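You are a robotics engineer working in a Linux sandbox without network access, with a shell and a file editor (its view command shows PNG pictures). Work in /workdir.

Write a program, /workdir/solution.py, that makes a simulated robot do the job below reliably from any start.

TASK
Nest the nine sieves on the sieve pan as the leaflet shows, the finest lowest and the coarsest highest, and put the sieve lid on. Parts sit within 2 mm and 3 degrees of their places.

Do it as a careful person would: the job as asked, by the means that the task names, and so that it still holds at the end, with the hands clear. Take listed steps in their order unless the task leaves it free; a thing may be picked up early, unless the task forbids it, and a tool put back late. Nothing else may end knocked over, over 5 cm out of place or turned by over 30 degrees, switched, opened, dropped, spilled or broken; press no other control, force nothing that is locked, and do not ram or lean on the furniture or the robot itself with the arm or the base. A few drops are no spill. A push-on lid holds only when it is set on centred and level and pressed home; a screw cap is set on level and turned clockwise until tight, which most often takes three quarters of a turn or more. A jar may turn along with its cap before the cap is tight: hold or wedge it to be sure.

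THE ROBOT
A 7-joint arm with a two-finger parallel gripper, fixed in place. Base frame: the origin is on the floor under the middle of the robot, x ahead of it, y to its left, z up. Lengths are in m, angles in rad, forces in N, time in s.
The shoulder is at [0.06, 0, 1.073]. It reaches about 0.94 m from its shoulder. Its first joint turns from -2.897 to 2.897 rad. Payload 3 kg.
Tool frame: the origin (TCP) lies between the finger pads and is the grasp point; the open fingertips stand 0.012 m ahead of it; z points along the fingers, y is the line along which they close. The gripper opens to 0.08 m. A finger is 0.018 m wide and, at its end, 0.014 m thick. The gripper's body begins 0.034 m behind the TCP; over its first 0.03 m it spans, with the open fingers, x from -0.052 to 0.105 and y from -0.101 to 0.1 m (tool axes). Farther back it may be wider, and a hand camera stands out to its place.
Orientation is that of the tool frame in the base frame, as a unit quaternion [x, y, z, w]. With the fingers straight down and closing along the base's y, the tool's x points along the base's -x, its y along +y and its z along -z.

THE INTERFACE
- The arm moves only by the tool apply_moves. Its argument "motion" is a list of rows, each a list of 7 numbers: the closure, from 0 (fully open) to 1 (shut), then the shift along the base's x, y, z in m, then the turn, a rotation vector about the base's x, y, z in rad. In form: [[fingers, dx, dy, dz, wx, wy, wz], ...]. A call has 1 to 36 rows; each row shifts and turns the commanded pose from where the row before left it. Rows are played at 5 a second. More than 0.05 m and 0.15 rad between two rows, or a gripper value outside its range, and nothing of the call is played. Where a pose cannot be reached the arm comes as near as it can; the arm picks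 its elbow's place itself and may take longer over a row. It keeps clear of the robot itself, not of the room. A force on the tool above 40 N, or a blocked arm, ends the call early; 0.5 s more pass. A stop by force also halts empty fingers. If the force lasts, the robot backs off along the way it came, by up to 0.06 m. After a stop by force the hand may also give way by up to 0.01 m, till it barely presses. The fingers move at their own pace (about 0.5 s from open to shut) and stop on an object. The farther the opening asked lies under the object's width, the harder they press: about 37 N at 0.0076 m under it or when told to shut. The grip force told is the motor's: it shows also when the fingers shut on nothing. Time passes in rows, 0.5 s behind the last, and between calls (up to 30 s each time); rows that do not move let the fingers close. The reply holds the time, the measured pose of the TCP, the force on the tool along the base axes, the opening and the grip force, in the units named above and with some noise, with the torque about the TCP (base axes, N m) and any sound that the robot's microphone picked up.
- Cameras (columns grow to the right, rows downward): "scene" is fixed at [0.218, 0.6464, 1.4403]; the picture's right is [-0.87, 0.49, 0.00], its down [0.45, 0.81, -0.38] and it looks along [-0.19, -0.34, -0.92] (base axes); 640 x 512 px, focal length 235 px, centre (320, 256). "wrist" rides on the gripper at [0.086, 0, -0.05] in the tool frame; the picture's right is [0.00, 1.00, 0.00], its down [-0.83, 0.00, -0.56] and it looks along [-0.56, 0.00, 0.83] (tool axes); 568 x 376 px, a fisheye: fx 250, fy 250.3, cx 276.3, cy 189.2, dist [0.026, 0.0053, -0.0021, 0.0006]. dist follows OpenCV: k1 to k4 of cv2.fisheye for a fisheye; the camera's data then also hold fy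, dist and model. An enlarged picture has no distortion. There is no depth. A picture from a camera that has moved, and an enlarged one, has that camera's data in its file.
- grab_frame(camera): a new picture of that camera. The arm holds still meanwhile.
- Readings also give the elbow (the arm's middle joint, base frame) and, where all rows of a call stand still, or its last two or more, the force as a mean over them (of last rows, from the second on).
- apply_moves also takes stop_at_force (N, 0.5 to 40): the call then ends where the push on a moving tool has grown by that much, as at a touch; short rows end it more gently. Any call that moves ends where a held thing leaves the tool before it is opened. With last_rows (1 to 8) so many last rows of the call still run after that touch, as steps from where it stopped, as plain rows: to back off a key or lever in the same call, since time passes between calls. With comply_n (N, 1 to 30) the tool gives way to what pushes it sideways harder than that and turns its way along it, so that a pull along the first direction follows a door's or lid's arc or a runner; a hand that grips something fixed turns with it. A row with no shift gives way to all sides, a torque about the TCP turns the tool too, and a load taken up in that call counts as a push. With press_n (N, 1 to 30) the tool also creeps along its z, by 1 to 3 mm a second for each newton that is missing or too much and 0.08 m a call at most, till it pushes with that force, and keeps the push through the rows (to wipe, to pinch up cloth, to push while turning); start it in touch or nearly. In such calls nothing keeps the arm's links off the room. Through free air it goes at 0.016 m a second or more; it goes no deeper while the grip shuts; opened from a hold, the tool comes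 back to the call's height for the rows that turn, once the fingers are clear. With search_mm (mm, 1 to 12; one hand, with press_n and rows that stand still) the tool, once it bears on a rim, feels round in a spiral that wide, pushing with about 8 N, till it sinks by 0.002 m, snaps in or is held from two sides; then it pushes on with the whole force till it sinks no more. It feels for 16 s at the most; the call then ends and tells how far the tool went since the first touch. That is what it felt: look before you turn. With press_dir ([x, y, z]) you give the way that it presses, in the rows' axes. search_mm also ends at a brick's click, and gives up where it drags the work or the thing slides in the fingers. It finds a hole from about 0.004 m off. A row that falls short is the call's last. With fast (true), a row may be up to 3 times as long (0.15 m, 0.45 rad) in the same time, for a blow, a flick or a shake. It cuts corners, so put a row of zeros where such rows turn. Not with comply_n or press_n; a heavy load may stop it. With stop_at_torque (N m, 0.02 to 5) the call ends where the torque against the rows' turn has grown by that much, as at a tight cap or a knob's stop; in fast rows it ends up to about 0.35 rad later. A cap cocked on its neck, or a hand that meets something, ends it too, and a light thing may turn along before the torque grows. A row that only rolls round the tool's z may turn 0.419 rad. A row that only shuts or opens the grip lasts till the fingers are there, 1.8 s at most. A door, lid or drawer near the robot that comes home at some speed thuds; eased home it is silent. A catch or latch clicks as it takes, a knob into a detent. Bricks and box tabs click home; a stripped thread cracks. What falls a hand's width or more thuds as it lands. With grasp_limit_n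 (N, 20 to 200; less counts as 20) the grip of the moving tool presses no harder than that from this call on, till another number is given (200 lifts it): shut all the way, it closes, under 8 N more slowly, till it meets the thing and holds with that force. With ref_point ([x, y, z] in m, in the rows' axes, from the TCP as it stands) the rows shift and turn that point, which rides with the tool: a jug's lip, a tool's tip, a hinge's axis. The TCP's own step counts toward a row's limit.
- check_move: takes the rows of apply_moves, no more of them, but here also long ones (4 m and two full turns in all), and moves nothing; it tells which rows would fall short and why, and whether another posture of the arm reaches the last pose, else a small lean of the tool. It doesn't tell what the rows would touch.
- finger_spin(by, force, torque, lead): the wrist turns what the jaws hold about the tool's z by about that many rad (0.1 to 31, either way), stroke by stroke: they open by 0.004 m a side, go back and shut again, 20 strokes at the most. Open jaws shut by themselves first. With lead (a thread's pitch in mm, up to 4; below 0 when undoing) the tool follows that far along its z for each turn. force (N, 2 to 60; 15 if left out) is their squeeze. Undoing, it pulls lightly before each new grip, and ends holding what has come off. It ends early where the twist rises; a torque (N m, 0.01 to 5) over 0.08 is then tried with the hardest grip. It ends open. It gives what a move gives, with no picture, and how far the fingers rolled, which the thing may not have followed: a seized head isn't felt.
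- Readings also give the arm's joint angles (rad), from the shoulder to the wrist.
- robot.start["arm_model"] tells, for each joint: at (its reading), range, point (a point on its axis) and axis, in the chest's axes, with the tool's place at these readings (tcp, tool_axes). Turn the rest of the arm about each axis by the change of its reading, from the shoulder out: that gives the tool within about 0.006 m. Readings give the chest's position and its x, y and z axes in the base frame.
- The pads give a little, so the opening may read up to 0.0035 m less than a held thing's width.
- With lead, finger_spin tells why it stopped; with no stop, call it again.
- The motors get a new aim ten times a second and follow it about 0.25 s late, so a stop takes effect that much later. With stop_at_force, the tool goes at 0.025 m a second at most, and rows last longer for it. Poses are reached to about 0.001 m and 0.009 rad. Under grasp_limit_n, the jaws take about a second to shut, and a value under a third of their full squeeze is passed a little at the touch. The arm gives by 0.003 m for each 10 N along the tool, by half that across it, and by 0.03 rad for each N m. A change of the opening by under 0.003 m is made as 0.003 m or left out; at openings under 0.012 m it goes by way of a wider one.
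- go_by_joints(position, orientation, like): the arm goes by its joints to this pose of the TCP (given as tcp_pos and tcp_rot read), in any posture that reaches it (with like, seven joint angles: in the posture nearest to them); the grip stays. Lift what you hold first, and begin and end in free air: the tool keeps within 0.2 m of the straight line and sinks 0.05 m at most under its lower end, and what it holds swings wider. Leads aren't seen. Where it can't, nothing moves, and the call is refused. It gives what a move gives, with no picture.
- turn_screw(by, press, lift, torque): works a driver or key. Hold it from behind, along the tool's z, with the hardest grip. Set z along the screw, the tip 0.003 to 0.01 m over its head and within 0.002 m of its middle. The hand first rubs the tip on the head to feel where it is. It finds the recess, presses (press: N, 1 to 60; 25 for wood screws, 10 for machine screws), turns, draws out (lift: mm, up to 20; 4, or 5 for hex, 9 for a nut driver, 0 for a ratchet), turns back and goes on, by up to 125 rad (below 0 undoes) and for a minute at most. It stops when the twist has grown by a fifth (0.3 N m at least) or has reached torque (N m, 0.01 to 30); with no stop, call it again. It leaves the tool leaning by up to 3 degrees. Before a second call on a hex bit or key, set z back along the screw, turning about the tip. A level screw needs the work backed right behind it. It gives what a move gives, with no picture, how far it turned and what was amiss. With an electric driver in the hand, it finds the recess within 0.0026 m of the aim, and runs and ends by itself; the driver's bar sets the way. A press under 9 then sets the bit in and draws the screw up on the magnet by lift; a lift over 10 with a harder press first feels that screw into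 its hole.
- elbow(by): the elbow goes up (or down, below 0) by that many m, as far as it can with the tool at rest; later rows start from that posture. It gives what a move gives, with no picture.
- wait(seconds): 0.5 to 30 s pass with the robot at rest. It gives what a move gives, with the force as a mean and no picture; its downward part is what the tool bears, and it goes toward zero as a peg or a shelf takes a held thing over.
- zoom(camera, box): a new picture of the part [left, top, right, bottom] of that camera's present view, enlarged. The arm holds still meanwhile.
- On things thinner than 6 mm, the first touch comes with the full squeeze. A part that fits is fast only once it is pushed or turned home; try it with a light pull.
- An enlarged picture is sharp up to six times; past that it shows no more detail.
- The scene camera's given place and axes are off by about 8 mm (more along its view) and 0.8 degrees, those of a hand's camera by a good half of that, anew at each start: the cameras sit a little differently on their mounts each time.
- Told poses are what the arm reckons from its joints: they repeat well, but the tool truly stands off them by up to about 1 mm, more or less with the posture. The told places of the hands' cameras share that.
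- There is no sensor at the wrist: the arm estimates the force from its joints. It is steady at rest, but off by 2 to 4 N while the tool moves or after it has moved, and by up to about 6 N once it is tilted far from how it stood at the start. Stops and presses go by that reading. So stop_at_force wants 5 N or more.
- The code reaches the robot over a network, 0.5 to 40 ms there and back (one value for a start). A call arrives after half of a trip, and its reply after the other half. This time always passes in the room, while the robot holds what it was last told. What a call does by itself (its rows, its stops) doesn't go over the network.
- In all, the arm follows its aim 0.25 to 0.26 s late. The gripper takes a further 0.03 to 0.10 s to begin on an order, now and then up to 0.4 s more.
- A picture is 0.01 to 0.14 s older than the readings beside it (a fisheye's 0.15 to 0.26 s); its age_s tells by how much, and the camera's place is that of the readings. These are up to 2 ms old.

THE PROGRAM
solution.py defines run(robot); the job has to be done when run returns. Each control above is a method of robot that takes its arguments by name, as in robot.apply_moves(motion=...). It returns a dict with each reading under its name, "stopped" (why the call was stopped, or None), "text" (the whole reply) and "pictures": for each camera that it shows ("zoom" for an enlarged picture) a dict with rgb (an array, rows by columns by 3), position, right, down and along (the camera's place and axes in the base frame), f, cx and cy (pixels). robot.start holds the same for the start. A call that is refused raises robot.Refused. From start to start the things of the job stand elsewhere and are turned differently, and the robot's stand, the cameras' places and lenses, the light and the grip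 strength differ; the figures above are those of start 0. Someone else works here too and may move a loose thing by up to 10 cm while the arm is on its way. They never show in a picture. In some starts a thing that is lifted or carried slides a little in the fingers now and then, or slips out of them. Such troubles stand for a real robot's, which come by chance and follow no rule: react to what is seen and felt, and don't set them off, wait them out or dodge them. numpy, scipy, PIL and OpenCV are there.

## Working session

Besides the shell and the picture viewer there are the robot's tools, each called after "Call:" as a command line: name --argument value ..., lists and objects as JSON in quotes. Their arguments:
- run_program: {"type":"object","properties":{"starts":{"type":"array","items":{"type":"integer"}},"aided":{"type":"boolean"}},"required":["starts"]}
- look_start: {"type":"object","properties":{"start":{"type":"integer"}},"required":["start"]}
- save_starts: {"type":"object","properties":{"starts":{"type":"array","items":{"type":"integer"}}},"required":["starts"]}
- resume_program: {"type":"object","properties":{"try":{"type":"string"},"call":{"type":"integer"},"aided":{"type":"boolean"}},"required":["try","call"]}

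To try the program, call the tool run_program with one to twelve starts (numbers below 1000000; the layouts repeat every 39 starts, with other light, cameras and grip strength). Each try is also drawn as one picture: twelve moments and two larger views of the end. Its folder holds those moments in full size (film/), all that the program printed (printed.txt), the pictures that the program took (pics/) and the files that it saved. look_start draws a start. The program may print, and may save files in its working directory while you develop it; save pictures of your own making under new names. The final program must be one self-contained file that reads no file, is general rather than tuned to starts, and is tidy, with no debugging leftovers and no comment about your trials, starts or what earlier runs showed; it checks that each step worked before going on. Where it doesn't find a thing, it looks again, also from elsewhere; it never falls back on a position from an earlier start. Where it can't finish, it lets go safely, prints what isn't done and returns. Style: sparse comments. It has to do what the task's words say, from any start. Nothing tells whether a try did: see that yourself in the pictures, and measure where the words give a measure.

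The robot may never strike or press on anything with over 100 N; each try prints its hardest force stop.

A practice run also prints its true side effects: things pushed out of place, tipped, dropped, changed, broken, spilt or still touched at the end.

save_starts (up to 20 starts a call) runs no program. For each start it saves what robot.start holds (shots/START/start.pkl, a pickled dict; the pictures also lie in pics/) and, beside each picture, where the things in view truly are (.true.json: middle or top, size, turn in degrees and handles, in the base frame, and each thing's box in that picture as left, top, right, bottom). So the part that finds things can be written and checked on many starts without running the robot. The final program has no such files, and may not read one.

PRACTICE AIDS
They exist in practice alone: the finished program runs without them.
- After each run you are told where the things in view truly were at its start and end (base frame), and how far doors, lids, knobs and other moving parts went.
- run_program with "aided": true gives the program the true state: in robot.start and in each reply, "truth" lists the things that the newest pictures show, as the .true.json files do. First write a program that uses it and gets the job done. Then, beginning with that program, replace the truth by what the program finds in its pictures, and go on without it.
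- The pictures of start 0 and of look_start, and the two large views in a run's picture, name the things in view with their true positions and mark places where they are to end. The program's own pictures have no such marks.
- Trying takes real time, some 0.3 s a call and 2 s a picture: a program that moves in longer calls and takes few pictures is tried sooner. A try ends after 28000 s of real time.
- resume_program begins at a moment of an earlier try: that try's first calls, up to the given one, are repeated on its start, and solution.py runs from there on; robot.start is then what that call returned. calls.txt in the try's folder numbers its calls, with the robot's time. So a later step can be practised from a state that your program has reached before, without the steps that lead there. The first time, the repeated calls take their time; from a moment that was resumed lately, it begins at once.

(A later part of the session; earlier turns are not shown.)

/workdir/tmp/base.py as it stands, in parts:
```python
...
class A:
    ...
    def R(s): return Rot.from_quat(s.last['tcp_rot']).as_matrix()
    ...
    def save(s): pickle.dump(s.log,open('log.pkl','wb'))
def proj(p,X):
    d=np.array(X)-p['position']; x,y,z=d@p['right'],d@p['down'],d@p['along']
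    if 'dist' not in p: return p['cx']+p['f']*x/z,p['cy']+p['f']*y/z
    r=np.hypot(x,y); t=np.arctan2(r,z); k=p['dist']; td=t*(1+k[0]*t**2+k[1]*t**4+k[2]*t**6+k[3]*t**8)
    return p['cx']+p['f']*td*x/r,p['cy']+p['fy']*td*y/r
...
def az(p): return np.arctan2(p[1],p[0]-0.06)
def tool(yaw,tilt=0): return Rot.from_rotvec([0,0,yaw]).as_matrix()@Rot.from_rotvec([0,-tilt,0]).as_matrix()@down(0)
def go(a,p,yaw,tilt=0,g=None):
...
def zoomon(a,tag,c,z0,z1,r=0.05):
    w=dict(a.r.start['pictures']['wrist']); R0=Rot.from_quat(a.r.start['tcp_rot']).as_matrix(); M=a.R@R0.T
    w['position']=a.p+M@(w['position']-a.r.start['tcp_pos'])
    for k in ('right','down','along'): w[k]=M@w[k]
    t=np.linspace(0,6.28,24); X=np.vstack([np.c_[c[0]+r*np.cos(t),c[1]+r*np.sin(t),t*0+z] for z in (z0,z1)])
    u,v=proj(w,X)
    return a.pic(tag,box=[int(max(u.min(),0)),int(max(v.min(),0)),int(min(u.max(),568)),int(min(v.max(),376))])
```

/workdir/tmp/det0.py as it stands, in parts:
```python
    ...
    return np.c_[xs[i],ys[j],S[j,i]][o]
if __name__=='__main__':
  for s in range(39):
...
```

View /workdir/tmp/a.jpg

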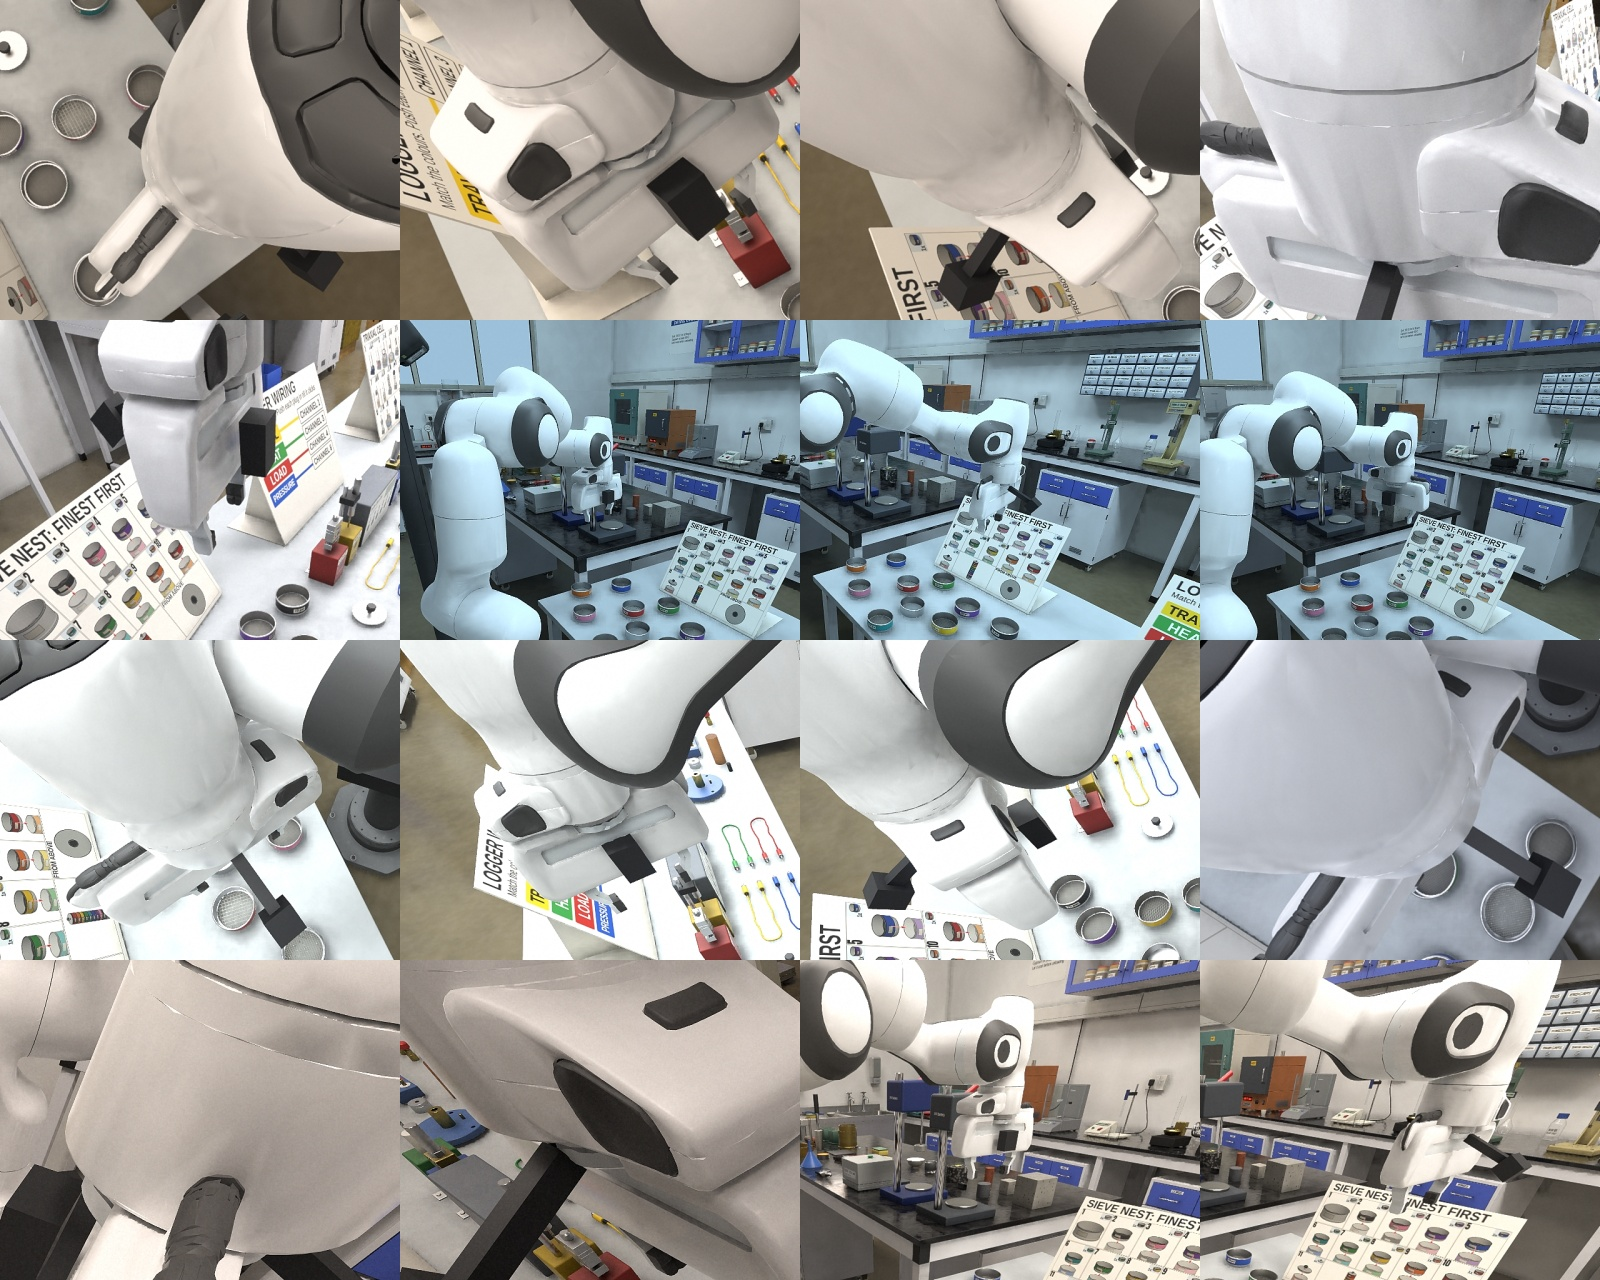

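View /workdir/tmp/b.jpg

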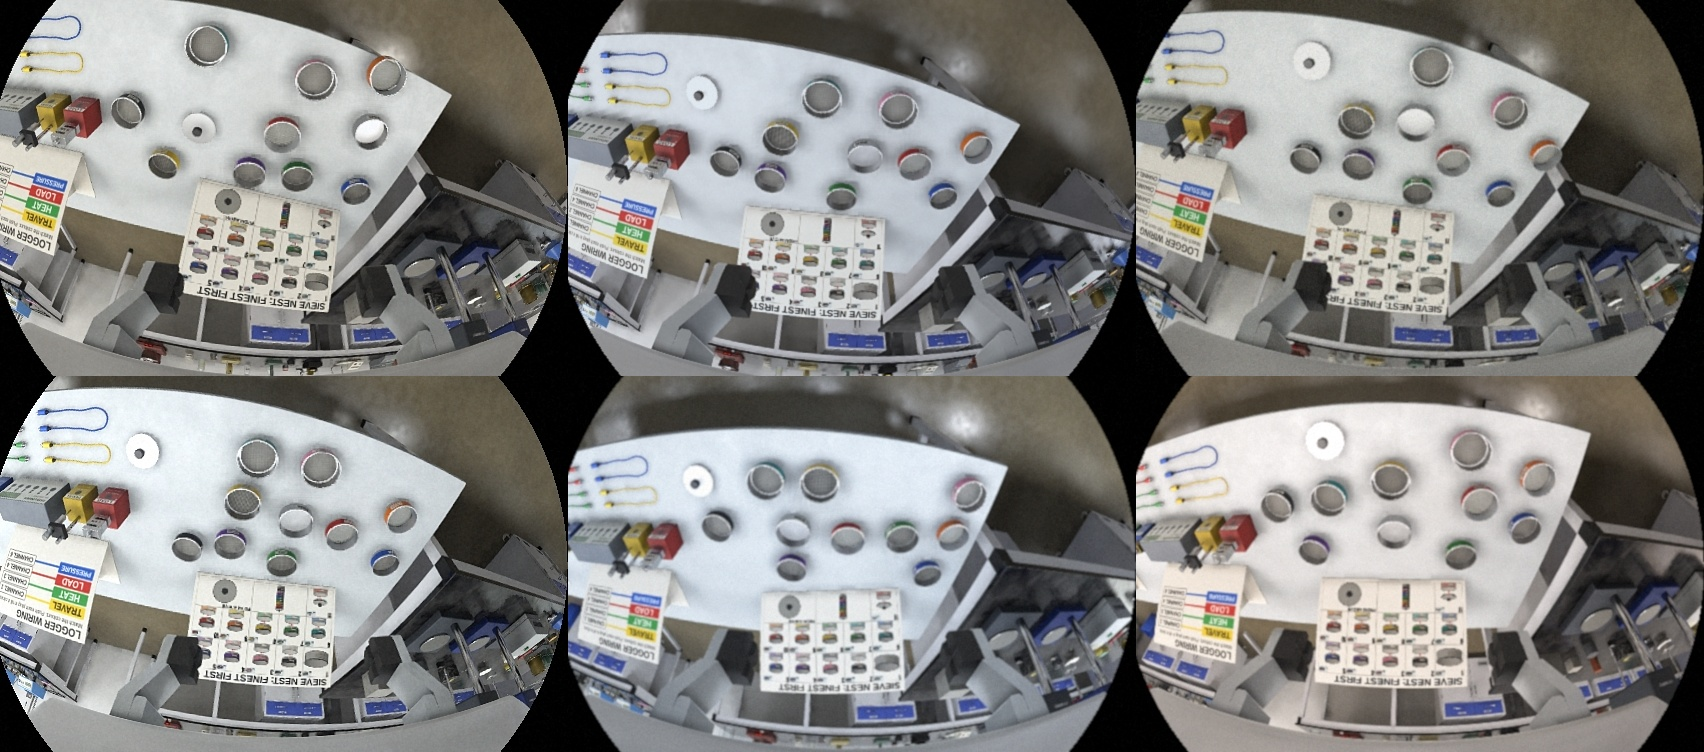

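```bash
cd /workdir; mkdir -p src; cat > src/p1_vision.py <<'E'
"""Nests nine test sieves on their pan, finest first and labels in line, and puts the lid on."""
import cv2
import numpy as np
from scipy import ndimage
from scipy.optimize import least_squares, linear_sum_assignment
from scipy.spatial.transform import Rotation

MM = 0.001
UP = np.array([0.0, 0.0, 1.0])

# Band colours in the leaflet's order, finest mesh first, as shares of the bench's brightness.
BANDS = {
    "black": (0.20, 0.20, 0.20),
    "pink": (0.80, 0.42, 0.58),
    "purple": (0.38, 0.20, 0.60),
    "blue": (0.17, 0.33, 0.72),
    "teal": (0.12, 0.52, 0.55),
    "green": (0.20, 0.50, 0.22),
    "yellow": (0.82, 0.68, 0.12),
    "orange": (0.85, 0.40, 0.12),
    "red": (0.68, 0.17, 0.17),
}
ORDER = ["pan", *BANDS, "lid"]

# Outlines of the parts, in mm: a ring's radius and depth under the top, how far the outline lies
# outside of the ring, the side of it that shows (1 near, -1 far) and its weight in a fit.
OUTLINES = {
    "sieve": [(38.8, 1.2, 1.2, 1, 1.0), (38.8, 1.2, 1.2, -1, 0.7), (38.8, 1.2, -1.2, 1, 0.5), (39.0, 23.0, 0.0, 1, 1.0)],
    "pan": [(38.8, 1.2, 1.2, 1, 0.5), (38.8, 1.2, 1.2, -1, 1.0), (38.8, 1.2, -1.2, 1, 1.0), (39.0, 28.5, 0.0, 1, 0.5)],
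    "lid": [(39.3, 1.0, 0.7, 1, 1.0), (39.3, 1.0, 0.7, -1, 1.0), (9.5, -19.0, 1.2, -1, 1.5), (9.5, -10.0, 1.2, 1, 1.5)],
}
HEIGHT = {"sieve": 33 * MM, "pan": 30 * MM, "lid": 8 * MM}


def wrap(angle, low=-np.pi):
    return (angle - low) % (2 * np.pi) + low


def heading(angle):
    return np.stack([np.cos(angle), np.sin(angle), np.zeros_like(angle, dtype=float)], -1)


def bearing(vector):
    return np.arctan2(vector[..., 1], vector[..., 0])


def span(vector):
    return np.hypot(vector[..., 0], vector[..., 1])


def turned(rotation_vector):
    return cv2.Rodrigues(np.asarray(rotation_vector, float))[0]


def kind_of(name):
    return "sieve" if name in BANDS else name


class View:
    """A picture with its camera. `mount` is the shared correction of the camera's told place and axes."""

    def __init__(self, picture, mount=None):
        self.picture = picture
        self.mount = np.zeros(6) if mount is None else mount
        self.rgb = np.asarray(picture["rgb"], np.float32)
        self.lab = cv2.cvtColor(self.rgb / 255, cv2.COLOR_RGB2Lab)
        self.told_place = np.array(picture["position"], float)
        u, _, v = np.linalg.svd(np.column_stack([picture[k] for k in ("right", "down", "along")]))
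        self.told_axes = u @ v
        self.fisheye = picture.get("model") == "fisheye"
        self.focus = np.array([picture["f"], picture.get("fy", picture["f"])])
        self.middle = np.array([picture["cx"], picture["cy"]]) - 0.5

    @property
    def place(self):
        return self.told_place + self.told_axes @ self.mount[:3]

    @property
    def axes(self):
        return self.told_axes @ turned(self.mount[3:])

    def bent(self, angle):
        return angle * np.polyval([*self.picture["dist"][::-1], 1.0], angle * angle)

    def project(self, points):
        local = (points - self.place) @ self.axes
        if self.fisheye:
            off = span(local) + 1e-12
            scale = self.bent(np.arctan2(off, local[..., 2])) / off
        else:
            scale = 1 / np.maximum(local[..., 2], 1e-4)
        return self.middle + self.focus * local[..., :2] * scale[..., None]

    def shows(self, pixels):
        rows, columns = self.rgb.shape[:2]
        inside = (pixels > 1).all(-1) & (pixels < [columns - 2, rows - 2]).all(-1)
        return inside & (span(pixels - self.middle) < 1.08 * self.focus[0]) if self.fisheye else inside

    def sample(self, image, pixels):
        return cv2.remap(image, pixels.astype(np.float32), None, cv2.INTER_LINEAR, borderMode=cv2.BORDER_REPLICATE)

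    def pixels_per_metre(self, point):
        ray = point - self.place
        return self.focus[0] / (np.linalg.norm(ray) if self.fisheye else ray @ self.axes[:, 2])
E
cat > tmp/fit0.py <<'E'
exec(open('src/p1_vision.py').read())
import pickle
np.set_printoptions(precision=2,suppress=True,linewidth=170)
def outline(view, kind, top, lean=(0,0), count=72):
    """rows: ring index, angle"""
    a=np.arange(count)*2*np.pi/count
    rel=np.cos(a-bearing(view.place-top)); D=span(view.place-top)
    K=[];A=[]
    for k,(r,d,o,side,w) in enumerate(OUTLINES[kind]):
        near=rel*D-r*MM
        if side>0: m=near>0.1*(view.place[2]-top[2]) if k==3 else near>0
        else: m=near<0
        K+= [k]*m.sum(); A+=list(a[m])
    return np.array(K),np.array(A)
def ring_points(view,kind,top,lean,K,A):
    M=np.array(OUTLINES[kind])[K]; R=turned([lean[0],lean[1],0])
    P=top+(heading(A)*M[:,:1]*MM-UP*M[:,1:2]*MM)@R.T
    T=heading(A+np.pi/2)@R.T
    N=np.cross(T,view.place-P); N/=np.linalg.norm(N,axis=1)[:,None]
    return P+N*M[:,2:3]*MM,N
def trace(view,kind,top,lean,reach):
    K,A=outline(view,kind,top)
    P,N=ring_points(view,kind,top,lean,K,A)
    ppm=view.pixels_per_metre(top); step=0.5/ppm
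    n=int(np.ceil(max(reach,1.2/ppm)/step))+4
    s=np.arange(-n,n+1)*step
    T=heading(A+np.pi/2)
    prof=0
    for t in (-1,0,1):
        uv=view.project(P[:,None]+N[:,None]*s[None,:,None]+T[:,None]*t*0.7*MM)
        prof=prof+view.sample(view.lab,uv)/3
    ok=view.shows(uv).all(1)
    g=np.linalg.norm(ndimage.gaussian_filter1d(prof,1.5,axis=1,order=1),axis=2)[:,3:-3]; s=s[3:-3]
    i=g[:,1:-1].argmax(1)+1; j=np.arange(len(g))
    a,b,c=g[j,i-1],g[j,i],g[j,i+1]
    ok&=(b>a)&(b>c)&(b>0.4)
    off=s[i]+step*0.5*(a-c)/np.minimum(a-2*b+c,-1e-6)
    X=P+N*off[:,None]
    w=np.array(OUTLINES[kind])[K,4]*b/(b+1.5)
    return K[ok],A[ok],((X-view.place)@view.axes)[ok],w[ok],off[ok]
def resid(view,kind,top,lean,obs):
    K,A,X,w,_=obs
    P,N=ring_points(view,kind,top,lean,K,A)
    ray=X@view.axes.T; d=P-view.place
    ray*=(np.linalg.norm(d,axis=1)/np.linalg.norm(ray,axis=1))[:,None]
    return ((ray-d)*N).sum(1)/MM
def coarse(view,kind,top,reach,step):
    K,A=outline(view,kind,top,count=48); P,N=ring_points(view,kind,top,(0,0),K,A)
    g=np.arange(-reach,reach+1e-9,step); S=np.stack([*np.meshgrid(g,g),np.zeros((len(g),len(g)))],-1).reshape(-1,3)
    ppm=view.pixels_per_metre(top); e=max(step*0.7,1/ppm)
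    im=cv2.GaussianBlur(view.lab,(0,0),max(0.5*e*ppm,0.5))
    d=np.linalg.norm(view.sample(im,view.project(P+N*e+S[:,None]))-view.sample(im,view.project(P-N*e+S[:,None])),axis=2)
    sc=(d/(d+20))@np.array(OUTLINES[kind])[K,4]
    return top+S[sc.argmax()]
def fit(view,kind,top,free=3,reaches=(1.5,0.9,0.6,0.5)):
    x=np.r_[top/MM,0,0]
    for r in reaches:
        obs=trace(view,kind,x[:3]*MM,x[3:]*0.025,r*MM)
        def f(y):
            z=np.r_[y,x[free:]]
            return resid(view,kind,z[:3]*MM,z[3:]*0.025,obs)*obs[3]
        x[:free]=least_squares(f,x[:free],loss='cauchy',f_scale=0.15).x
    return x[:3]*MM,x[3:]*0.025,obs
def draw(view,kind,top,lean,obs):
    im=view.rgb[:,:,::-1].astype('u1').copy()
    P,N=ring_points(view,kind,top,lean,obs[0],obs[1])
    for p,q in zip(view.project(P),view.project(obs[2]@view.axes.T+view.place)):
        cv2.circle(im,tuple((p*16).astype(int)),24,(0,255,0),-1,16,4); cv2.circle(im,tuple((q*16).astype(int)),16,(255,0,255),-1,16,4)
    return im
if __name__=='__main__':
    ims=[];D={}
    for s in (3,10,15,17,21,27,34,20):
        L=pickle.load(open(f'runs/007_start{s}/log.pkl','rb')); T=L[-1]['T']; D[s]=[]
        for l in L[:-1]:
            if l['tag'] in T:
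                name=l['tag'].replace('sieve','').strip(); kind=kind_of(name)
                t=[t for t in l['truth'] if t['name']==l['tag']][0]
                v=View(l['pic']); top0=np.array([*t['centre'][:2],0.74+HEIGHT[kind]])
                top=coarse(v,kind,top0,0.012,0.0008)
                top,lean,obs=fit(v,kind,top)
                r=resid(v,kind,top,lean,obs)
                D[s].append((name,l['pic'],top0,top,t['yaw']))
                if s in (3,17):
                    print(s,name,(top-top0)@l['R']/MM,[round(float(np.median(r[obs[0]==k])),2) for k in range(4)],np.round(np.median(abs(r)),2))
                    ims.append(draw(v,kind,top,lean,obs))
    pickle.dump(D,open('tmp/close.pkl','wb'))
    sel=[ims[i] for i in (0,3,5,17,20,23)]
    cv2.imwrite('tmp/a.jpg',np.vstack([np.hstack(sel[i:i+3]) for i in (0,3)]))
E
python3 tmp/fit0.py
```

```text
3 pan [-1.58 -2.16  1.06] [-0.42, -0.01, 0.02, 0.34] 0.29
3 pan [ 0.87 -3.45 -0.73] [-0.23, -0.07, 0.03, -0.34] 0.23
3 pan [-3.93 -3.65  2.75] [-0.19, 0.0, -0.02, 0.1] 0.13
3 lid [-6.69 -1.2   3.03] [0.0, 0.61, 0.05, 0.01] 0.15
3 lid [-4.5  -4.96  2.71] [-0.03, 0.52, 0.01, -0.16] 0.19
3 pink [-4.13 -2.44  2.84] [0.06, -0.05, -0.24, 0.01] 0.16
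3 pink [-2.33 -4.11  3.04] [0.05, -0.01, -0.32, 0.05] 0.15
3 pink [ 0.02 -1.45  0.21] [-0.22, -0.01, 0.1, 0.01] 0.11
3 orange [-4.18 -2.92  3.19] [-0.23, 0.04, -0.12, 0.05] 0.21
3 orange [-2.06 -4.17  1.57] [0.05, -0.03, -0.39, 0.0] 0.13
3 orange [-1.47 -1.27  0.19] [0.0, -0.01, 0.1, -0.04] 0.09
3 red [-4.43 -2.99  2.66] [0.1, -0.04, -0.16, -0.02] 0.15
3 red [-2.82 -4.8   2.61] [0.06, -0.01, -0.27, -0.0] 0.15
3 red [-0.77 -1.46  1.08] [-0.0, -0.0, 0.12, -0.01] 0.09
3 black [-5.43 -2.91  2.42] [0.04, 0.02, -0.06, -0.01] 0.13
3 purple [-4.49 -2.28  1.3 ] [0.01, 0.02, 0.18, -0.01] 0.12
3 green [-2.09 -3.29  1.99] [-0.03, 0.01, 0.09, 0.01] 0.1
17 pan [-5.36  0.84  7.3 ] [-0.33, 0.04, -0.0, -0.2] 0.16
17 pan [-5.98  3.71  0.72] [-0.21, -0.07, -0.0, 0.28] 0.26
17 pan [5.51 8.41 0.03] [-0.28, 0.01, 0.01, -0.25] 0.35
17 lid [-1.95  3.07  4.14] [0.24, -0.09, 0.0, 0.4] 0.2
17 lid [-3.89  4.52  5.23] [0.08, 0.26, -0.02, -0.24] 0.14
17 pink [-6.63  4.45  8.44] [0.02, 0.0, -0.21, 0.05] 0.13
17 pink [-9.29  6.06 10.82] [-0.03, -0.01, -0.29, 0.05] 0.09
17 pink [-4.46  0.97 -0.91] [-0.09, 0.0, 0.2, 0.06] 0.23
17 yellow [-6.2   4.36  9.71] [0.0, -0.03, -0.29, 0.03] 0.1
17 yellow [-9.02  5.53 10.43] [-0.0, 0.01, -0.23, 0.02] 0.08
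17 yellow [-6.29  1.08  2.68] [-0.06, 0.16, 0.03, -0.02] 0.19
17 orange [-6.4   5.11  9.35] [-0.04, -0.02, -0.17, 0.04] 0.11
17 orange [-10.33   5.16   9.45] [0.01, 0.01, -0.34, 0.0] 0.1
17 orange [-9.55  1.76 10.65] [-0.13, 0.02, -0.01, 0.09] 0.15
17 red [-7.68  4.66  9.47] [-0.03, 0.02, 0.12, 0.01] 0.12
17 purple [-7.16  5.38 10.97] [-0.09, -0.0, 0.08, 0.06] 0.11
17 black [-7.73  4.68  9.8 ] [-0.0, 0.01, 0.28, -0.03] 0.08
```

View /workdir/tmp/a.jpg

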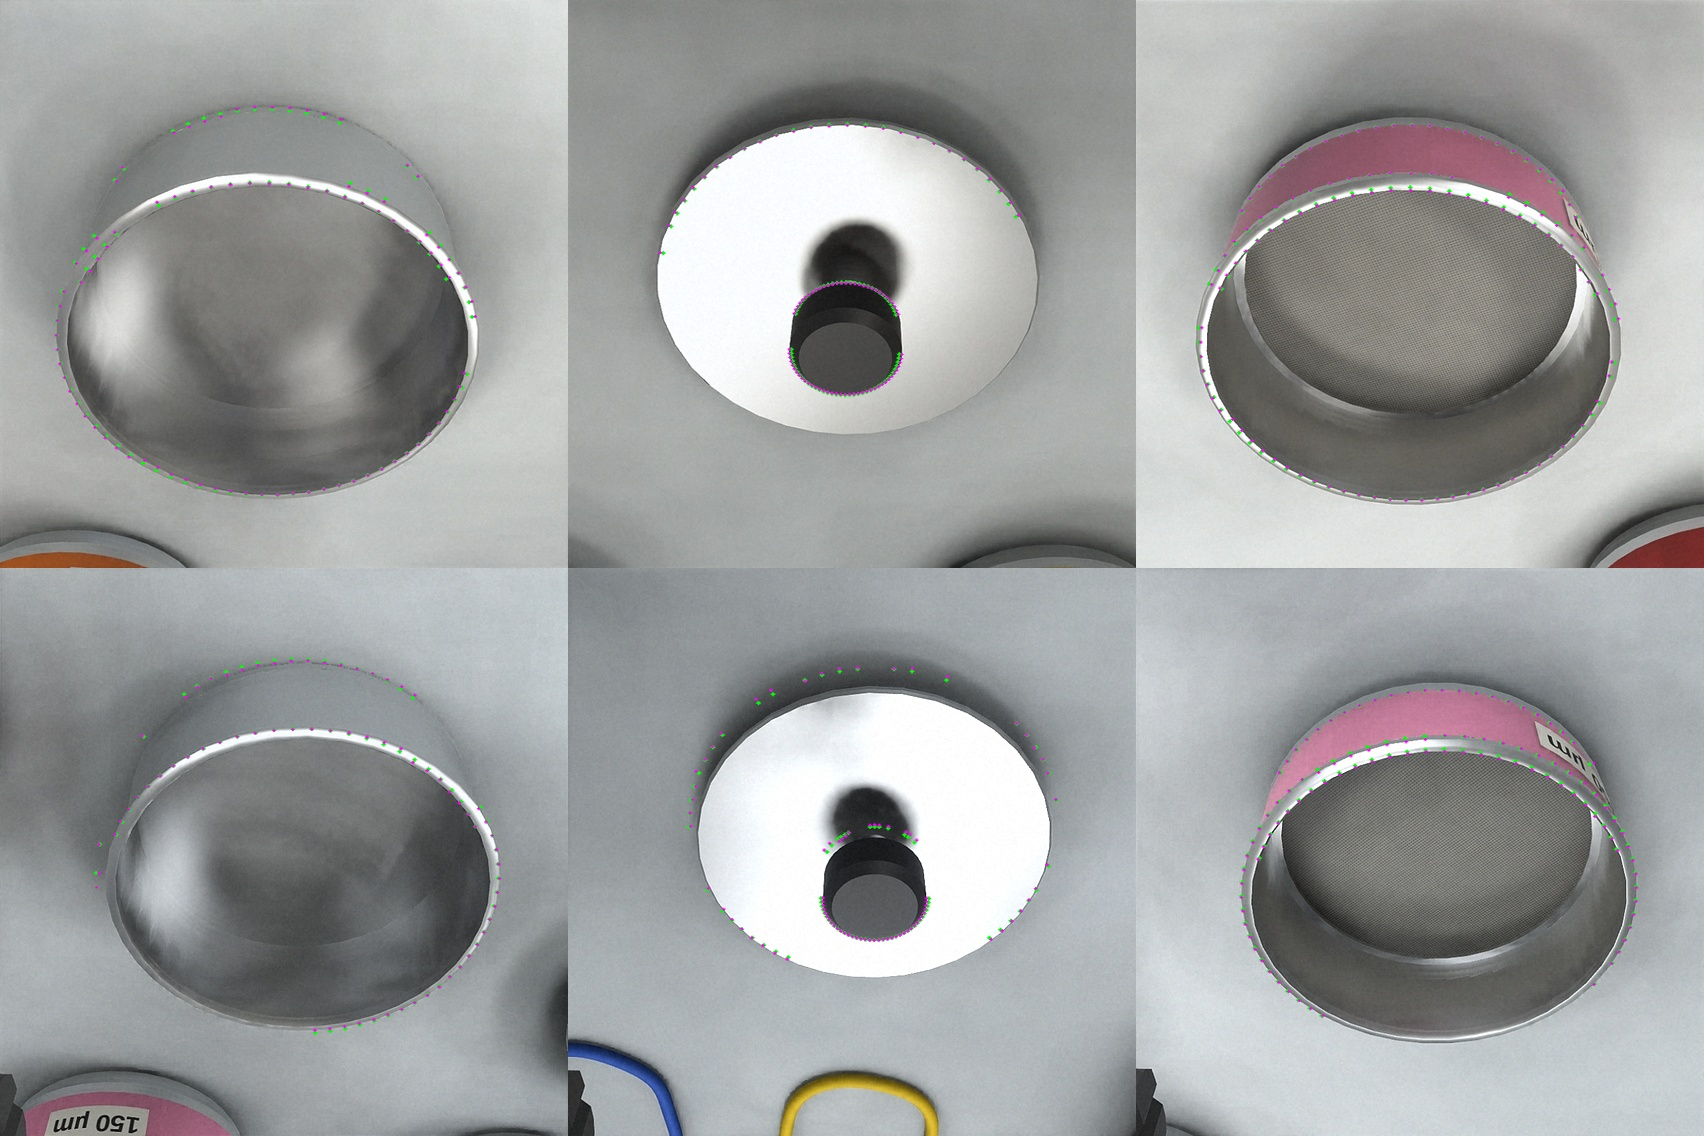

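```bash
cd /workdir; python3 - <<'E'
s=open('src/p1_vision.py').read()
i=s.index('# Outlines of the parts'); j=s.index('HEIGHT =')
s=s[:i]+'''# Outlines of the parts as rings: radius, depth under the top and the outline's distance from the ring
# (mm), the arc that shows, whether it borders on paint, which way its background lies, and its weight.
OUTLINES = {
    "sieve": [
        (38.8, 1.2, 1.2, "front", True, -1, 1.0),
        (39.0, 23.0, 0.0, "near", True, 1, 1.0),
        *[(39.0, depth, 0.0, "sides", True, 1, 1.5) for depth in (13.0, 15.0, 17.0, 19.0, 21.0)],
        (38.8, 1.2, 1.2, "far", False, 1, 0.6),
    ],
    "pan": [(38.8, 1.2, 1.2, "far", False, 1, 1.0), (38.8, 1.2, -1.2, "front", False, -1, 1.0)],
    "lid": [
        (39.5, 0.0, 0.0, "near", False, -1, 1.0),
        (39.5, 0.6, 0.5, "far", False, 1, 1.0),
        (9.5, -19.0, 1.2, "far", True, 1, 0.7),
        *[(10.7, depth, 0.0, "sides", True, 1, 1.0) for depth in (-12.0, -14.0, -16.0, -18.0)],
    ],
}
'''+s[j:]
s=s.replace('''        self.lab = cv2.cvtColor(self.rgb / 255, cv2.COLOR_RGB2Lab)\n''','')
s+='''

class Part:
    """A part's pose: the middle of its top (of the lid: of its disc), its lean and the bearing of its label."""

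    def __init__(self, name, top):
        self.name = name
        self.kind = kind_of(name)
        self.top = np.array(top, float)
        self.lean = np.zeros(2)
        self.label = None


def paint_weights(name):
    """Colour weights under which the part's paint stands out from metal and bench."""
    if name in ("black", "lid", "pan"):
        return np.full(3, -1 / 3)
    colour = np.array(BANDS[name]) - np.mean(BANDS[name])
    return colour / np.linalg.norm(colour)


class Outline:
    """Points along a part's outline in one view, and the edges found near them."""

    def __init__(self, view, part, covers=(), count=72):
        self.view, self.part = view, part
        towards = view.place - part.top
        angles = (np.arange(count) + 0.5) * 2 * np.pi / count - np.pi
        rows = []
        for radius, depth, offset, arc, painted, background, weight in OUTLINES[part.kind]:
            tangent = np.arccos(min(radius * MM / max(span(towards), MM), 1.0))
            shown = {"near": angles[abs(angles) < tangent], "front": angles[abs(angles) < tangent - 0.3],
                     "far": angles[abs(angles) > tangent], "sides": [-tangent, tangent] if tangent else []}[arc]
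            rows += [(bearing(towards) + a, radius * MM, depth * MM, offset * MM, painted, background, weight) for a in shown]
        self.rows = np.array(rows)
        points, _ = self.model(part.top, part.lean)
        clear = view.shows(view.project(points))
        clear &= (self.rows[:, 2] < 3 * MM) | ~hidden(view, points, [(part.top - 1.2 * MM * UP, 40.2 * MM)])
        self.rows = self.rows[clear & ~hidden(view, points, covers)]

    def model(self, top, lean):
        angle, radius, depth, offset = self.rows[:, :4].T[:, :, None]
        axes = turned([*lean, 0.0])
        points = top + (heading(angle[:, 0]) * radius - UP * depth) @ axes.T
        normals = np.cross(heading(angle[:, 0] + np.pi / 2) @ axes.T, self.view.place - points)
        normals /= np.linalg.norm(normals, axis=1, keepdims=True)
        return points + normals * offset, normals * self.rows[:, 5:6]

    def contrast(self, shifts, gap):
        """How well the outline agrees with the picture, from 0 to 1, for each shift of the part."""
        view, painted = self.view, self.rows[:, 4] > 0
        points, normals = self.model(self.part.top, self.part.lean)
        scale = view.pixels_per_metre(self.part.top)
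        gap = max(gap, 1 / scale)
        image = cv2.GaussianBlur(view.rgb, (0, 0), 0.5 * gap * scale)
        inner, outer = (view.sample(image, view.project(points + shifts[:, None] + way * gap * normals)) for way in (-1, 1))
        step = np.where(painted, (inner - outer) @ paint_weights(self.part.name), abs((inner - outer).mean(-1)))
        return step / (abs(step) + 20) @ self.rows[:, 6] / max(self.rows[:, 6].sum(), 1)

    def find_edges(self, reach):
        view, painted = self.view, self.rows[:, 4:5] > 0
        points, normals = self.model(self.part.top, self.part.lean)
        step = 0.5 / view.pixels_per_metre(self.part.top)
        count = int(max(reach / step, 2.5)) + 6
        offsets = np.arange(count, -count - 1, -1) * step
        along = heading(self.rows[:, 0] + np.pi / 2)
        lines = points[:, None] + normals[:, None] * offsets[:, None]
        colours = np.mean([view.sample(view.rgb, view.project(lines + k * 0.6 * MM * along[:, None])) for k in (-1, 0, 1)], 0)
        slope = ndimage.gaussian_filter1d(colours, 1.5, axis=1, order=1)[:, 4:-4]
        slope = np.where(painted, slope @ paint_weights(self.part.name), abs(slope.mean(-1)))
        before, here, after = slope[:, :-2], slope[:, 1:-1], slope[:, 2:]
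        # Highlights run beside the edges of bare metal, so there the first edge after the background counts.
        least = np.maximum(here.max(1, keepdims=True) * np.where(painted, 0.99, 0.25), 1.0)
        peaks = (here >= before) & (here > after) & (here >= least)
        at = np.arange(len(peaks)), peaks.argmax(1)
        fraction = 0.5 * (before[at] - after[at]) / np.minimum(before[at] - 2 * here[at] + after[at], -1e-6)
        found = points + normals * (offsets[5:-5][at[1]] - np.clip(fraction, -1, 1) * step)[:, None]
        self.rays = (found - view.place) @ view.axes
        self.rays /= np.linalg.norm(self.rays, axis=1, keepdims=True)
        self.weights = self.rows[:, 6] * peaks.any(1) * abs(here[at]) / (abs(here[at]) + 2)
        self.tolerance = 0.08 * MM + 0.4 * step

    def errors(self, top, lean):
        """The edges' distances from the outline at that pose, in units of their usual scatter."""
        points, normals = self.model(top, lean)
        sight = points - self.view.place
        seen = self.rays @ self.view.axes.T * np.linalg.norm(sight, axis=1, keepdims=True)
        return ((seen - sight) * normals).sum(1) / self.tolerance

    def support(self):
        agrees = (self.weights > 0) & (abs(self.errors(self.part.top, self.part.lean)) < 2.5)
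        return self.rows[agrees, 6].sum() / max(self.rows[:, 6].sum(), 10)


def hidden(view, points, discs):
    """Which points lie behind any of the level discs (middle, radius)."""
    result = np.zeros(points.shape[:-1], bool)
    for middle, radius in discs:
        share = (middle[2] - points[..., 2]) / (view.place[2] - points[..., 2])
        result |= (share > 0) & (span(points + share[..., None] * (view.place - points) - middle) < radius)
    return result


def grid(reach, step):
    ticks = np.arange(-reach, reach + step / 2, step) if reach else np.zeros(1)
    return np.stack(np.meshgrid(ticks, ticks, [0.0]), -1).reshape(-1, 3)


def align(view, part, reach, rise=0.0, covers=()):
    """Shifts the part to where its outline suits the view best; `rise` is the range along the line of sight."""
    while True:
        step = max(reach / 6, 0.4 * MM)
        sight = view.place - part.top
        lifts = np.linspace(-rise, rise, 7 if rise else 1)[:, None] * sight / sight[2]
        shifts = (grid(reach, step) + lifts[:, None]).reshape(-1, 3)
        score = Outline(view, part, covers, 48).contrast(shifts, 0.7 * step)
        part.top = part.top + shifts[score.argmax()]
        if step <= 0.4 * MM:
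            return score.max()
        reach, rise = 1.6 * step, rise * 0.6


def robust(errors, weights):
    return np.sign(errors) * np.sqrt(np.log1p(errors * errors)) * weights


def fit(views, part, height_spread, lean_spread=1e-4, covers=()):
    """Fits the part's pose to the edges in the views and returns the share of its outline that agrees."""
    expected = np.r_[part.top[2], part.lean]
    for reach in (1.2 * MM, 0.8 * MM, 0.5 * MM):
        outlines = [Outline(view, part, covers) for view in views]
        if not any(len(o.rows) for o in outlines):
            return 0.0
        outlines = [o for o in outlines if len(o.rows)]
        for o in outlines:
            o.find_edges(reach)

        def errors(change):
            top, lean = part.top + change[:3] * MM, part.lean + change[3:] / 40
            drift = (np.r_[top[2], lean] - expected) / [height_spread, lean_spread, lean_spread]
            return np.concatenate([drift, 0.05 * change, *[robust(o.errors(top, lean), o.weights) for o in outlines]])

        change = least_squares(errors, np.zeros(5), xtol=1e-3, max_nfev=25).x
        part.top, part.lean = part.top + change[:3] * MM, part.lean + change[3:] / 40
    return np.mean([o.support() for o in outlines])
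'''
open('src/p1_vision.py','w').write(s)
E
cat > tmp/vis.py <<'E'
def draw(view,part,covers=(),im=None):
    if im is None: im=view.rgb[:,:,::-1].astype('u1').copy()
    o=Outline(view,part,covers); o.find_edges(0.5*MM)
    P,N=o.model(part.top,part.lean)
    for p,q,w in zip(view.project(P),view.project(o.rays@view.axes.T+view.place),o.weights):
        cv2.circle(im,tuple((p*16).astype(int)),24,(0,255,0),-1,16,4)
        if w>0: cv2.circle(im,tuple((q*16).astype(int)),16,(255,0,255),-1,16,4)
    return im
def ringres(view,part,covers=()):
    o=Outline(view,part,covers); o.find_edges(0.6*MM); e=o.errors(part.top,part.lean)*o.tolerance/MM
    out=[]
    for r in OUTLINES[part.kind]:
        m=np.isclose(o.rows[:,1],r[0]*MM)&np.isclose(o.rows[:,2],r[1]*MM)&np.isclose(o.rows[:,3],r[2]*MM)&((o.rows[:,4]>0)==r[4])&(o.weights>0)
        out.append(np.median(e[m]) if m.any() else np.nan)
    return np.array(out)
def sheet(ims,name,n=3,size=None):
    ims=[cv2.resize(i,size,interpolation=cv2.INTER_AREA) if size else i for i in ims]
    while len(ims)%n: ims.append(ims[0]*0)
    cv2.imwrite(name,np.vstack([np.hstack(ims[i:i+n]) for i in range(0,len(ims),n)]))
import pickle,time
np.set_printoptions(precision=2,suppress=True,linewidth=170)
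E
cat > tmp/fit1.py <<'E'
exec(open('src/p1_vision.py').read()); exec(open('tmp/vis.py').read())
D=pickle.load(open('tmp/close.pkl','rb'))
RR=[];t=time.time()
for s in D:
    out=[]
    for name,pic,top0,_,yaw in D[s]:
        if name not in BANDS: continue
        v=View(pic); p=Part(name,top0)
        c=align(v,p,0.012,0.010); sup=fit([v],p,0.01)
        d=(p.top-top0)@v.axes/MM
        out.append(np.r_[d,c,sup]); RR.append(ringres(v,p))
    out=np.array(out); print(s,'mean',out.mean(0),'sd',out.std(0),'min',out[:,3:].min(0))
print(np.nanmedian(RR,0),np.nanstd(RR,0),time.time()-t)
E
python3 tmp/fit1.py
```

```text
3 mean [-2.76  1.54  1.3   0.57  0.96] sd [1.08 1.17 0.92 0.06 0.03] min [0.45 0.92]
10 mean [ 0.41  3.12 -3.23  0.55  0.83] sd [2.3  2.22 1.29 0.06 0.09] min [0.41 0.71]
15 mean [2.36 1.26 5.57 0.54 0.86] sd [0.85 0.84 1.01 0.05 0.06] min [0.46 0.79]
17 mean [ 4.23  1.28 12.48  0.56  0.88] sd [1.52 1.15 0.96 0.06 0.08] min [0.42 0.7 ]
21 mean [ 1.43 -3.53 -5.16  0.49  0.9 ] sd [1.4  1.28 1.08 0.06 0.07] min [0.4  0.79]
27 mean [-5.05 -3.97  3.35  0.52  0.8 ] sd [2.07 1.36 1.58 0.05 0.11] min [0.42 0.54]
34 mean [  3.03   1.76 -10.71   0.52   0.81] sd [1.14 1.54 0.85 0.06 0.07] min [0.42 0.69]
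20 mean [  0.22   1.81 -10.68   0.5    0.81] sd [2.92 1.99 1.58 0.13 0.23] min [0.11 0.12]
[-0.12 -0.06 -0.    0.24  0.15  0.05  0.01 -0.02] [0.17 0.08 0.   0.09 0.07 0.09 0.15 0.08] 6.663723468780518
```

```bash
cd /workdir; cat > tmp/fit2.py <<'E'
exec(open('src/p1_vision.py').read()); exec(open('tmp/vis.py').read())
ALL={}
for s in (3,10,15,17,21,27,34,20):
    L=pickle.load(open(f'runs/007_start{s}/log.pkl','rb')); obs=[]
    for l in L[:-1]:
        if l['tag']=='hand': continue
        v=View(l['pic'])
        for t in l['truth']:
            name=t['name'].replace('sieve','').strip()
            if name not in BANDS: continue
            if not v.fisheye and l['tag']!=t['name']: continue
            top0=np.array([*t['centre'][:2],0.773]); p=Part(name,top0)
            uv=v.project(top0)
            if not v.shows(uv) or span(uv-v.middle)>220 or (v.fisheye and uv[1]>240) or span(v.place-top0)<0.07: continue
            c=align(v,p,0.015,0.012); sup=fit([v],p,0.01)
            if sup>0.6: obs.append((l['tag'],v.fisheye,v.told_place,v.told_axes,top0,(p.top-v.told_place)@v.told_axes,l['R'],name))
    ALL[s]=obs
pickle.dump(ALL,open('tmp/obs.pkl','wb'))
E
python3 tmp/fit2.py; cat > tmp/fit3.py <<'E'
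exec(open('src/p1_vision.py').read()); exec(open('tmp/vis.py').read())
ALL=pickle.load(open('tmp/obs.pkl','rb'))
for s,obs in ALL.items():
    def res(x,raw=False):
        out=[]
        for tag,fe,pl,ax,top0,m,R,name in obs:
            q=(top0-pl-ax@x[:3]*MM)@(ax@turned(x[3:6]/57.3))
            m2=m*[1,1,1+x[6]/100]
            e=(m2-q)/MM; u=q/np.linalg.norm(q); r=np.linalg.norm(q)
            out.append(e@ax.T if raw else (e-u*(e@u)*(1-1/(1+(r/0.2)**2*2)))/(1+r*2))
        return np.array(out) if raw else np.concatenate(out)
    x=least_squares(res,np.zeros(7),loss='soft_l1').x
    r=res(x,True); print(s,len(obs),x)
    if s in (10,17):
        for o,e in zip(obs,r):
            if not o[1]: print('  ',o[0],e,'tool',e@o[6])
E
python3 tmp/fit3.py
```

```text
3 59 [ 1.62 -1.86 -0.11 -0.23  0.3  -0.55 -1.11]
10 56 [ 0.02 -2.15  3.9   0.41 -0.07 -0.12 -1.17]
   pink sieve [-0.52  3.51 -0.07] tool [0.7  3.48 0.08]
   pink sieve [2.15 1.57 0.61] tool [-0.41 -2.63 -0.61]
   pink sieve [1.54 4.17 0.51] tool [ 4.35 -0.92 -0.5 ]
   yellow sieve [1.02 4.18 0.92] tool [ 1.05  4.17 -0.91]
   yellow sieve [1.56 1.21 1.09] tool [-1.16 -1.6  -1.09]
   yellow sieve [3.93 3.24 0.04] tool [ 5.05 -0.64 -0.02]
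   red sieve [0.41 4.08 1.62] tool [-0.37  4.08 -1.62]
   red sieve [1.1  2.31 1.36] tool [-1.46 -2.1  -1.35]
   red sieve [1.5  4.51 0.69] tool [ 4.65 -0.97 -0.68]
   orange sieve [ 1.03  1.26 -0.13] tool [-1.31 -0.98  0.13]
   black sieve [0.93 1.66 0.95] tool [-1.72  0.81 -0.96]
   purple sieve [0.77 1.81 1.41] tool [-1.83  0.73 -1.41]
15 57 [ 0.06 -2.45 -5.8  -0.29 -0.86 -0.3  -0.38]
17 58 [ -3.58  -4.26 -12.2   -0.91  -0.12  -0.25  -0.6 ]
   pink sieve [-1.85  1.16  0.66] tool [ 1.94  1.02 -0.65]
   pink sieve [-2.07 -0.68 -0.79] tool [-0.28  2.16  0.78]
   pink sieve [-2.34  1.41  0.15] tool [-0.13 -2.73 -0.16]
   yellow sieve [-2.15  1.79  0.11] tool [ 2.69  0.77 -0.12]
   yellow sieve [-1.61 -0.24 -0.04] tool [0.06 1.63 0.03]
   yellow sieve [-1.28  0.95  1.39] tool [-0.46 -1.53 -1.39]
   orange sieve [-2.96  0.69  1.19] tool [ 2.73  1.34 -1.18]
   orange sieve [-1.75 -0.03  1.01] tool [-1.17  1.3  -1.  ]
   orange sieve [-1.74  1.22  2.27] tool [ 0.68 -2.02 -2.27]
   red sieve [-1.18 -1.21  1.14] tool [ 1.5   0.79 -1.14]
   purple sieve [-2.41 -0.6  -0.33] tool [2.04 1.42 0.32]
   black sieve [-1.57 -0.21  0.67] tool [ 1.35  0.82 -0.68]
21 53 [-2.43  3.63  5.44 -0.04  0.27 -0.26 -1.24]
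27 52 [ 7.01  5.57 -4.74  0.58 -0.57  0.34 -0.05]
34 52 [-3.55 -0.88  9.95  0.36  0.23  0.14 -0.79]
20 40 [-0.35 -2.36 12.28 -0.15 -0.28 -0.05 -1.26]
```

```bash
cd /workdir; cat tmp/base.py > solution.py; cat >> solution.py <<'E'
def run(robot):
    a=A(robot); f=open('out.txt','w')
    def show(t):
        l=a.last; print(t,'t',l['time_s'],a.p*1000,l['tcp_rot'],'F',l['contact_force'],'q',l['joint angles'],l['stopped'] or '',file=f)
    T={t['name']:t for t in robot.start['truth']}
    p=np.array(T['yellow sieve']['centre'])
    go(a,[a.p[0],a.p[1],1.05],0)
    for ang in (-1.5,0,1.5,3.0):
        y=az(p)+ang; e=np.array([np.cos(y),np.sin(y),0]); q=p-0.015*e; q[2]=0.92
        go(a,q,y); show('go')
        for k in range(3): a.pic('lat%d'%k)
        l=a.last['joint angles']
        a.last=robot.go_by_joints(position=list(map(float,q)),orientation=list(map(float,Rot.from_matrix(tool(y)).as_quat())),like=[float(az(q)),0.4,0,2.0,0,0.8,-ang]); show('joints')
        for k in range(2): a.pic('lat%d'%k)
        q[2]=0.84; go(a,q,y); show('down')
        for k in range(3): zoomon(a,'z%d'%k,p,0.74,0.775)
        q[2]=0.92; go(a,q,y)
    show('base')
    for d in [0,0,0.2,0.2,0.2,0.2,0.2,0,-0.2,-0.2,-0.2,-0.2,-0.2,-0.5,-0.5,0.5,0.5,1,-1,0]:
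        a.last=robot.apply_moves(motion=[[0,d/1000,0,0,0,0,0]]); show('dx %.1f'%d)
    for d in [-2,-2,-2,-2,-2,2,2]:
        a.last=robot.apply_moves(motion=[[0,0,0,d/1000,0,0,0]]); show('dz %.1f'%d)
    a.last=robot.wait(seconds=2); show('wait')
    a.save()
E
```

```text
(no output)
```

Call:
run_program --starts '[10]' --aided true

```text
start 10: the program ran to its end; ended at 46 s after 77 calls; force stops 0; side effects: none; picture: runs/008_start10/film.png
truly, at the start (base frame, m): sieve pan middle [0.349, 0.589, 0.755], turned -15.0 degrees; black sieve middle [0.65, 0.421, 0.756], turned -83.0 degrees; pink sieve middle [0.232, 0.515, 0.756], turned 156.0 degrees; purple sieve middle [0.582, 0.523, 0.756], turned 136.0 degrees; blue sieve middle [0.216, 0.81, 0.756], turned 79.0 degrees; teal sieve middle [0.355, 0.416, 0.756], turned -25.0 degrees; green sieve middle [0.46, 0.67, 0.756], turned -136.0 degrees; yellow sieve middle [0.486, 0.446, 0.756], turned -38.0 degrees; orange sieve middle [0.092, 0.694, 0.756], turned -85.0 degrees; red sieve middle [0.252, 0.665, 0.756], turned -59.0 degrees; sieve lid middle [0.574, 0.255, 0.754], turned -18.0 degrees
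truly, at the end (base frame, m): sieve pan middle [0.349, 0.589, 0.755], turned -15.0 degrees; black sieve middle [0.65, 0.421, 0.756], turned -83.0 degrees; pink sieve middle [0.232, 0.515, 0.756], turned 156.0 degrees; purple sieve middle [0.582, 0.523, 0.756], turned 136.0 degrees; blue sieve middle [0.216, 0.81, 0.756], turned 79.0 degrees; teal sieve middle [0.355, 0.416, 0.756], turned -25.0 degrees; green sieve middle [0.46, 0.67, 0.756], turned -136.0 degrees; yellow sieve middle [0.486, 0.446, 0.756], turned -38.0 degrees; orange sieve middle [0.092, 0.694, 0.756], turned -85.0 degrees; red sieve middle [0.252, 0.665, 0.756], turned -59.0 degrees; sieve lid middle [0.574, 0.255, 0.754], turned -18.0 degrees; sieve leaflet middle [0.626, 0.776, 0.873], turned -37.0 degrees; yellow lead middle [0.72, 0.149, 0.743]; blue lead middle [0.66, 0.089, 0.743]
```

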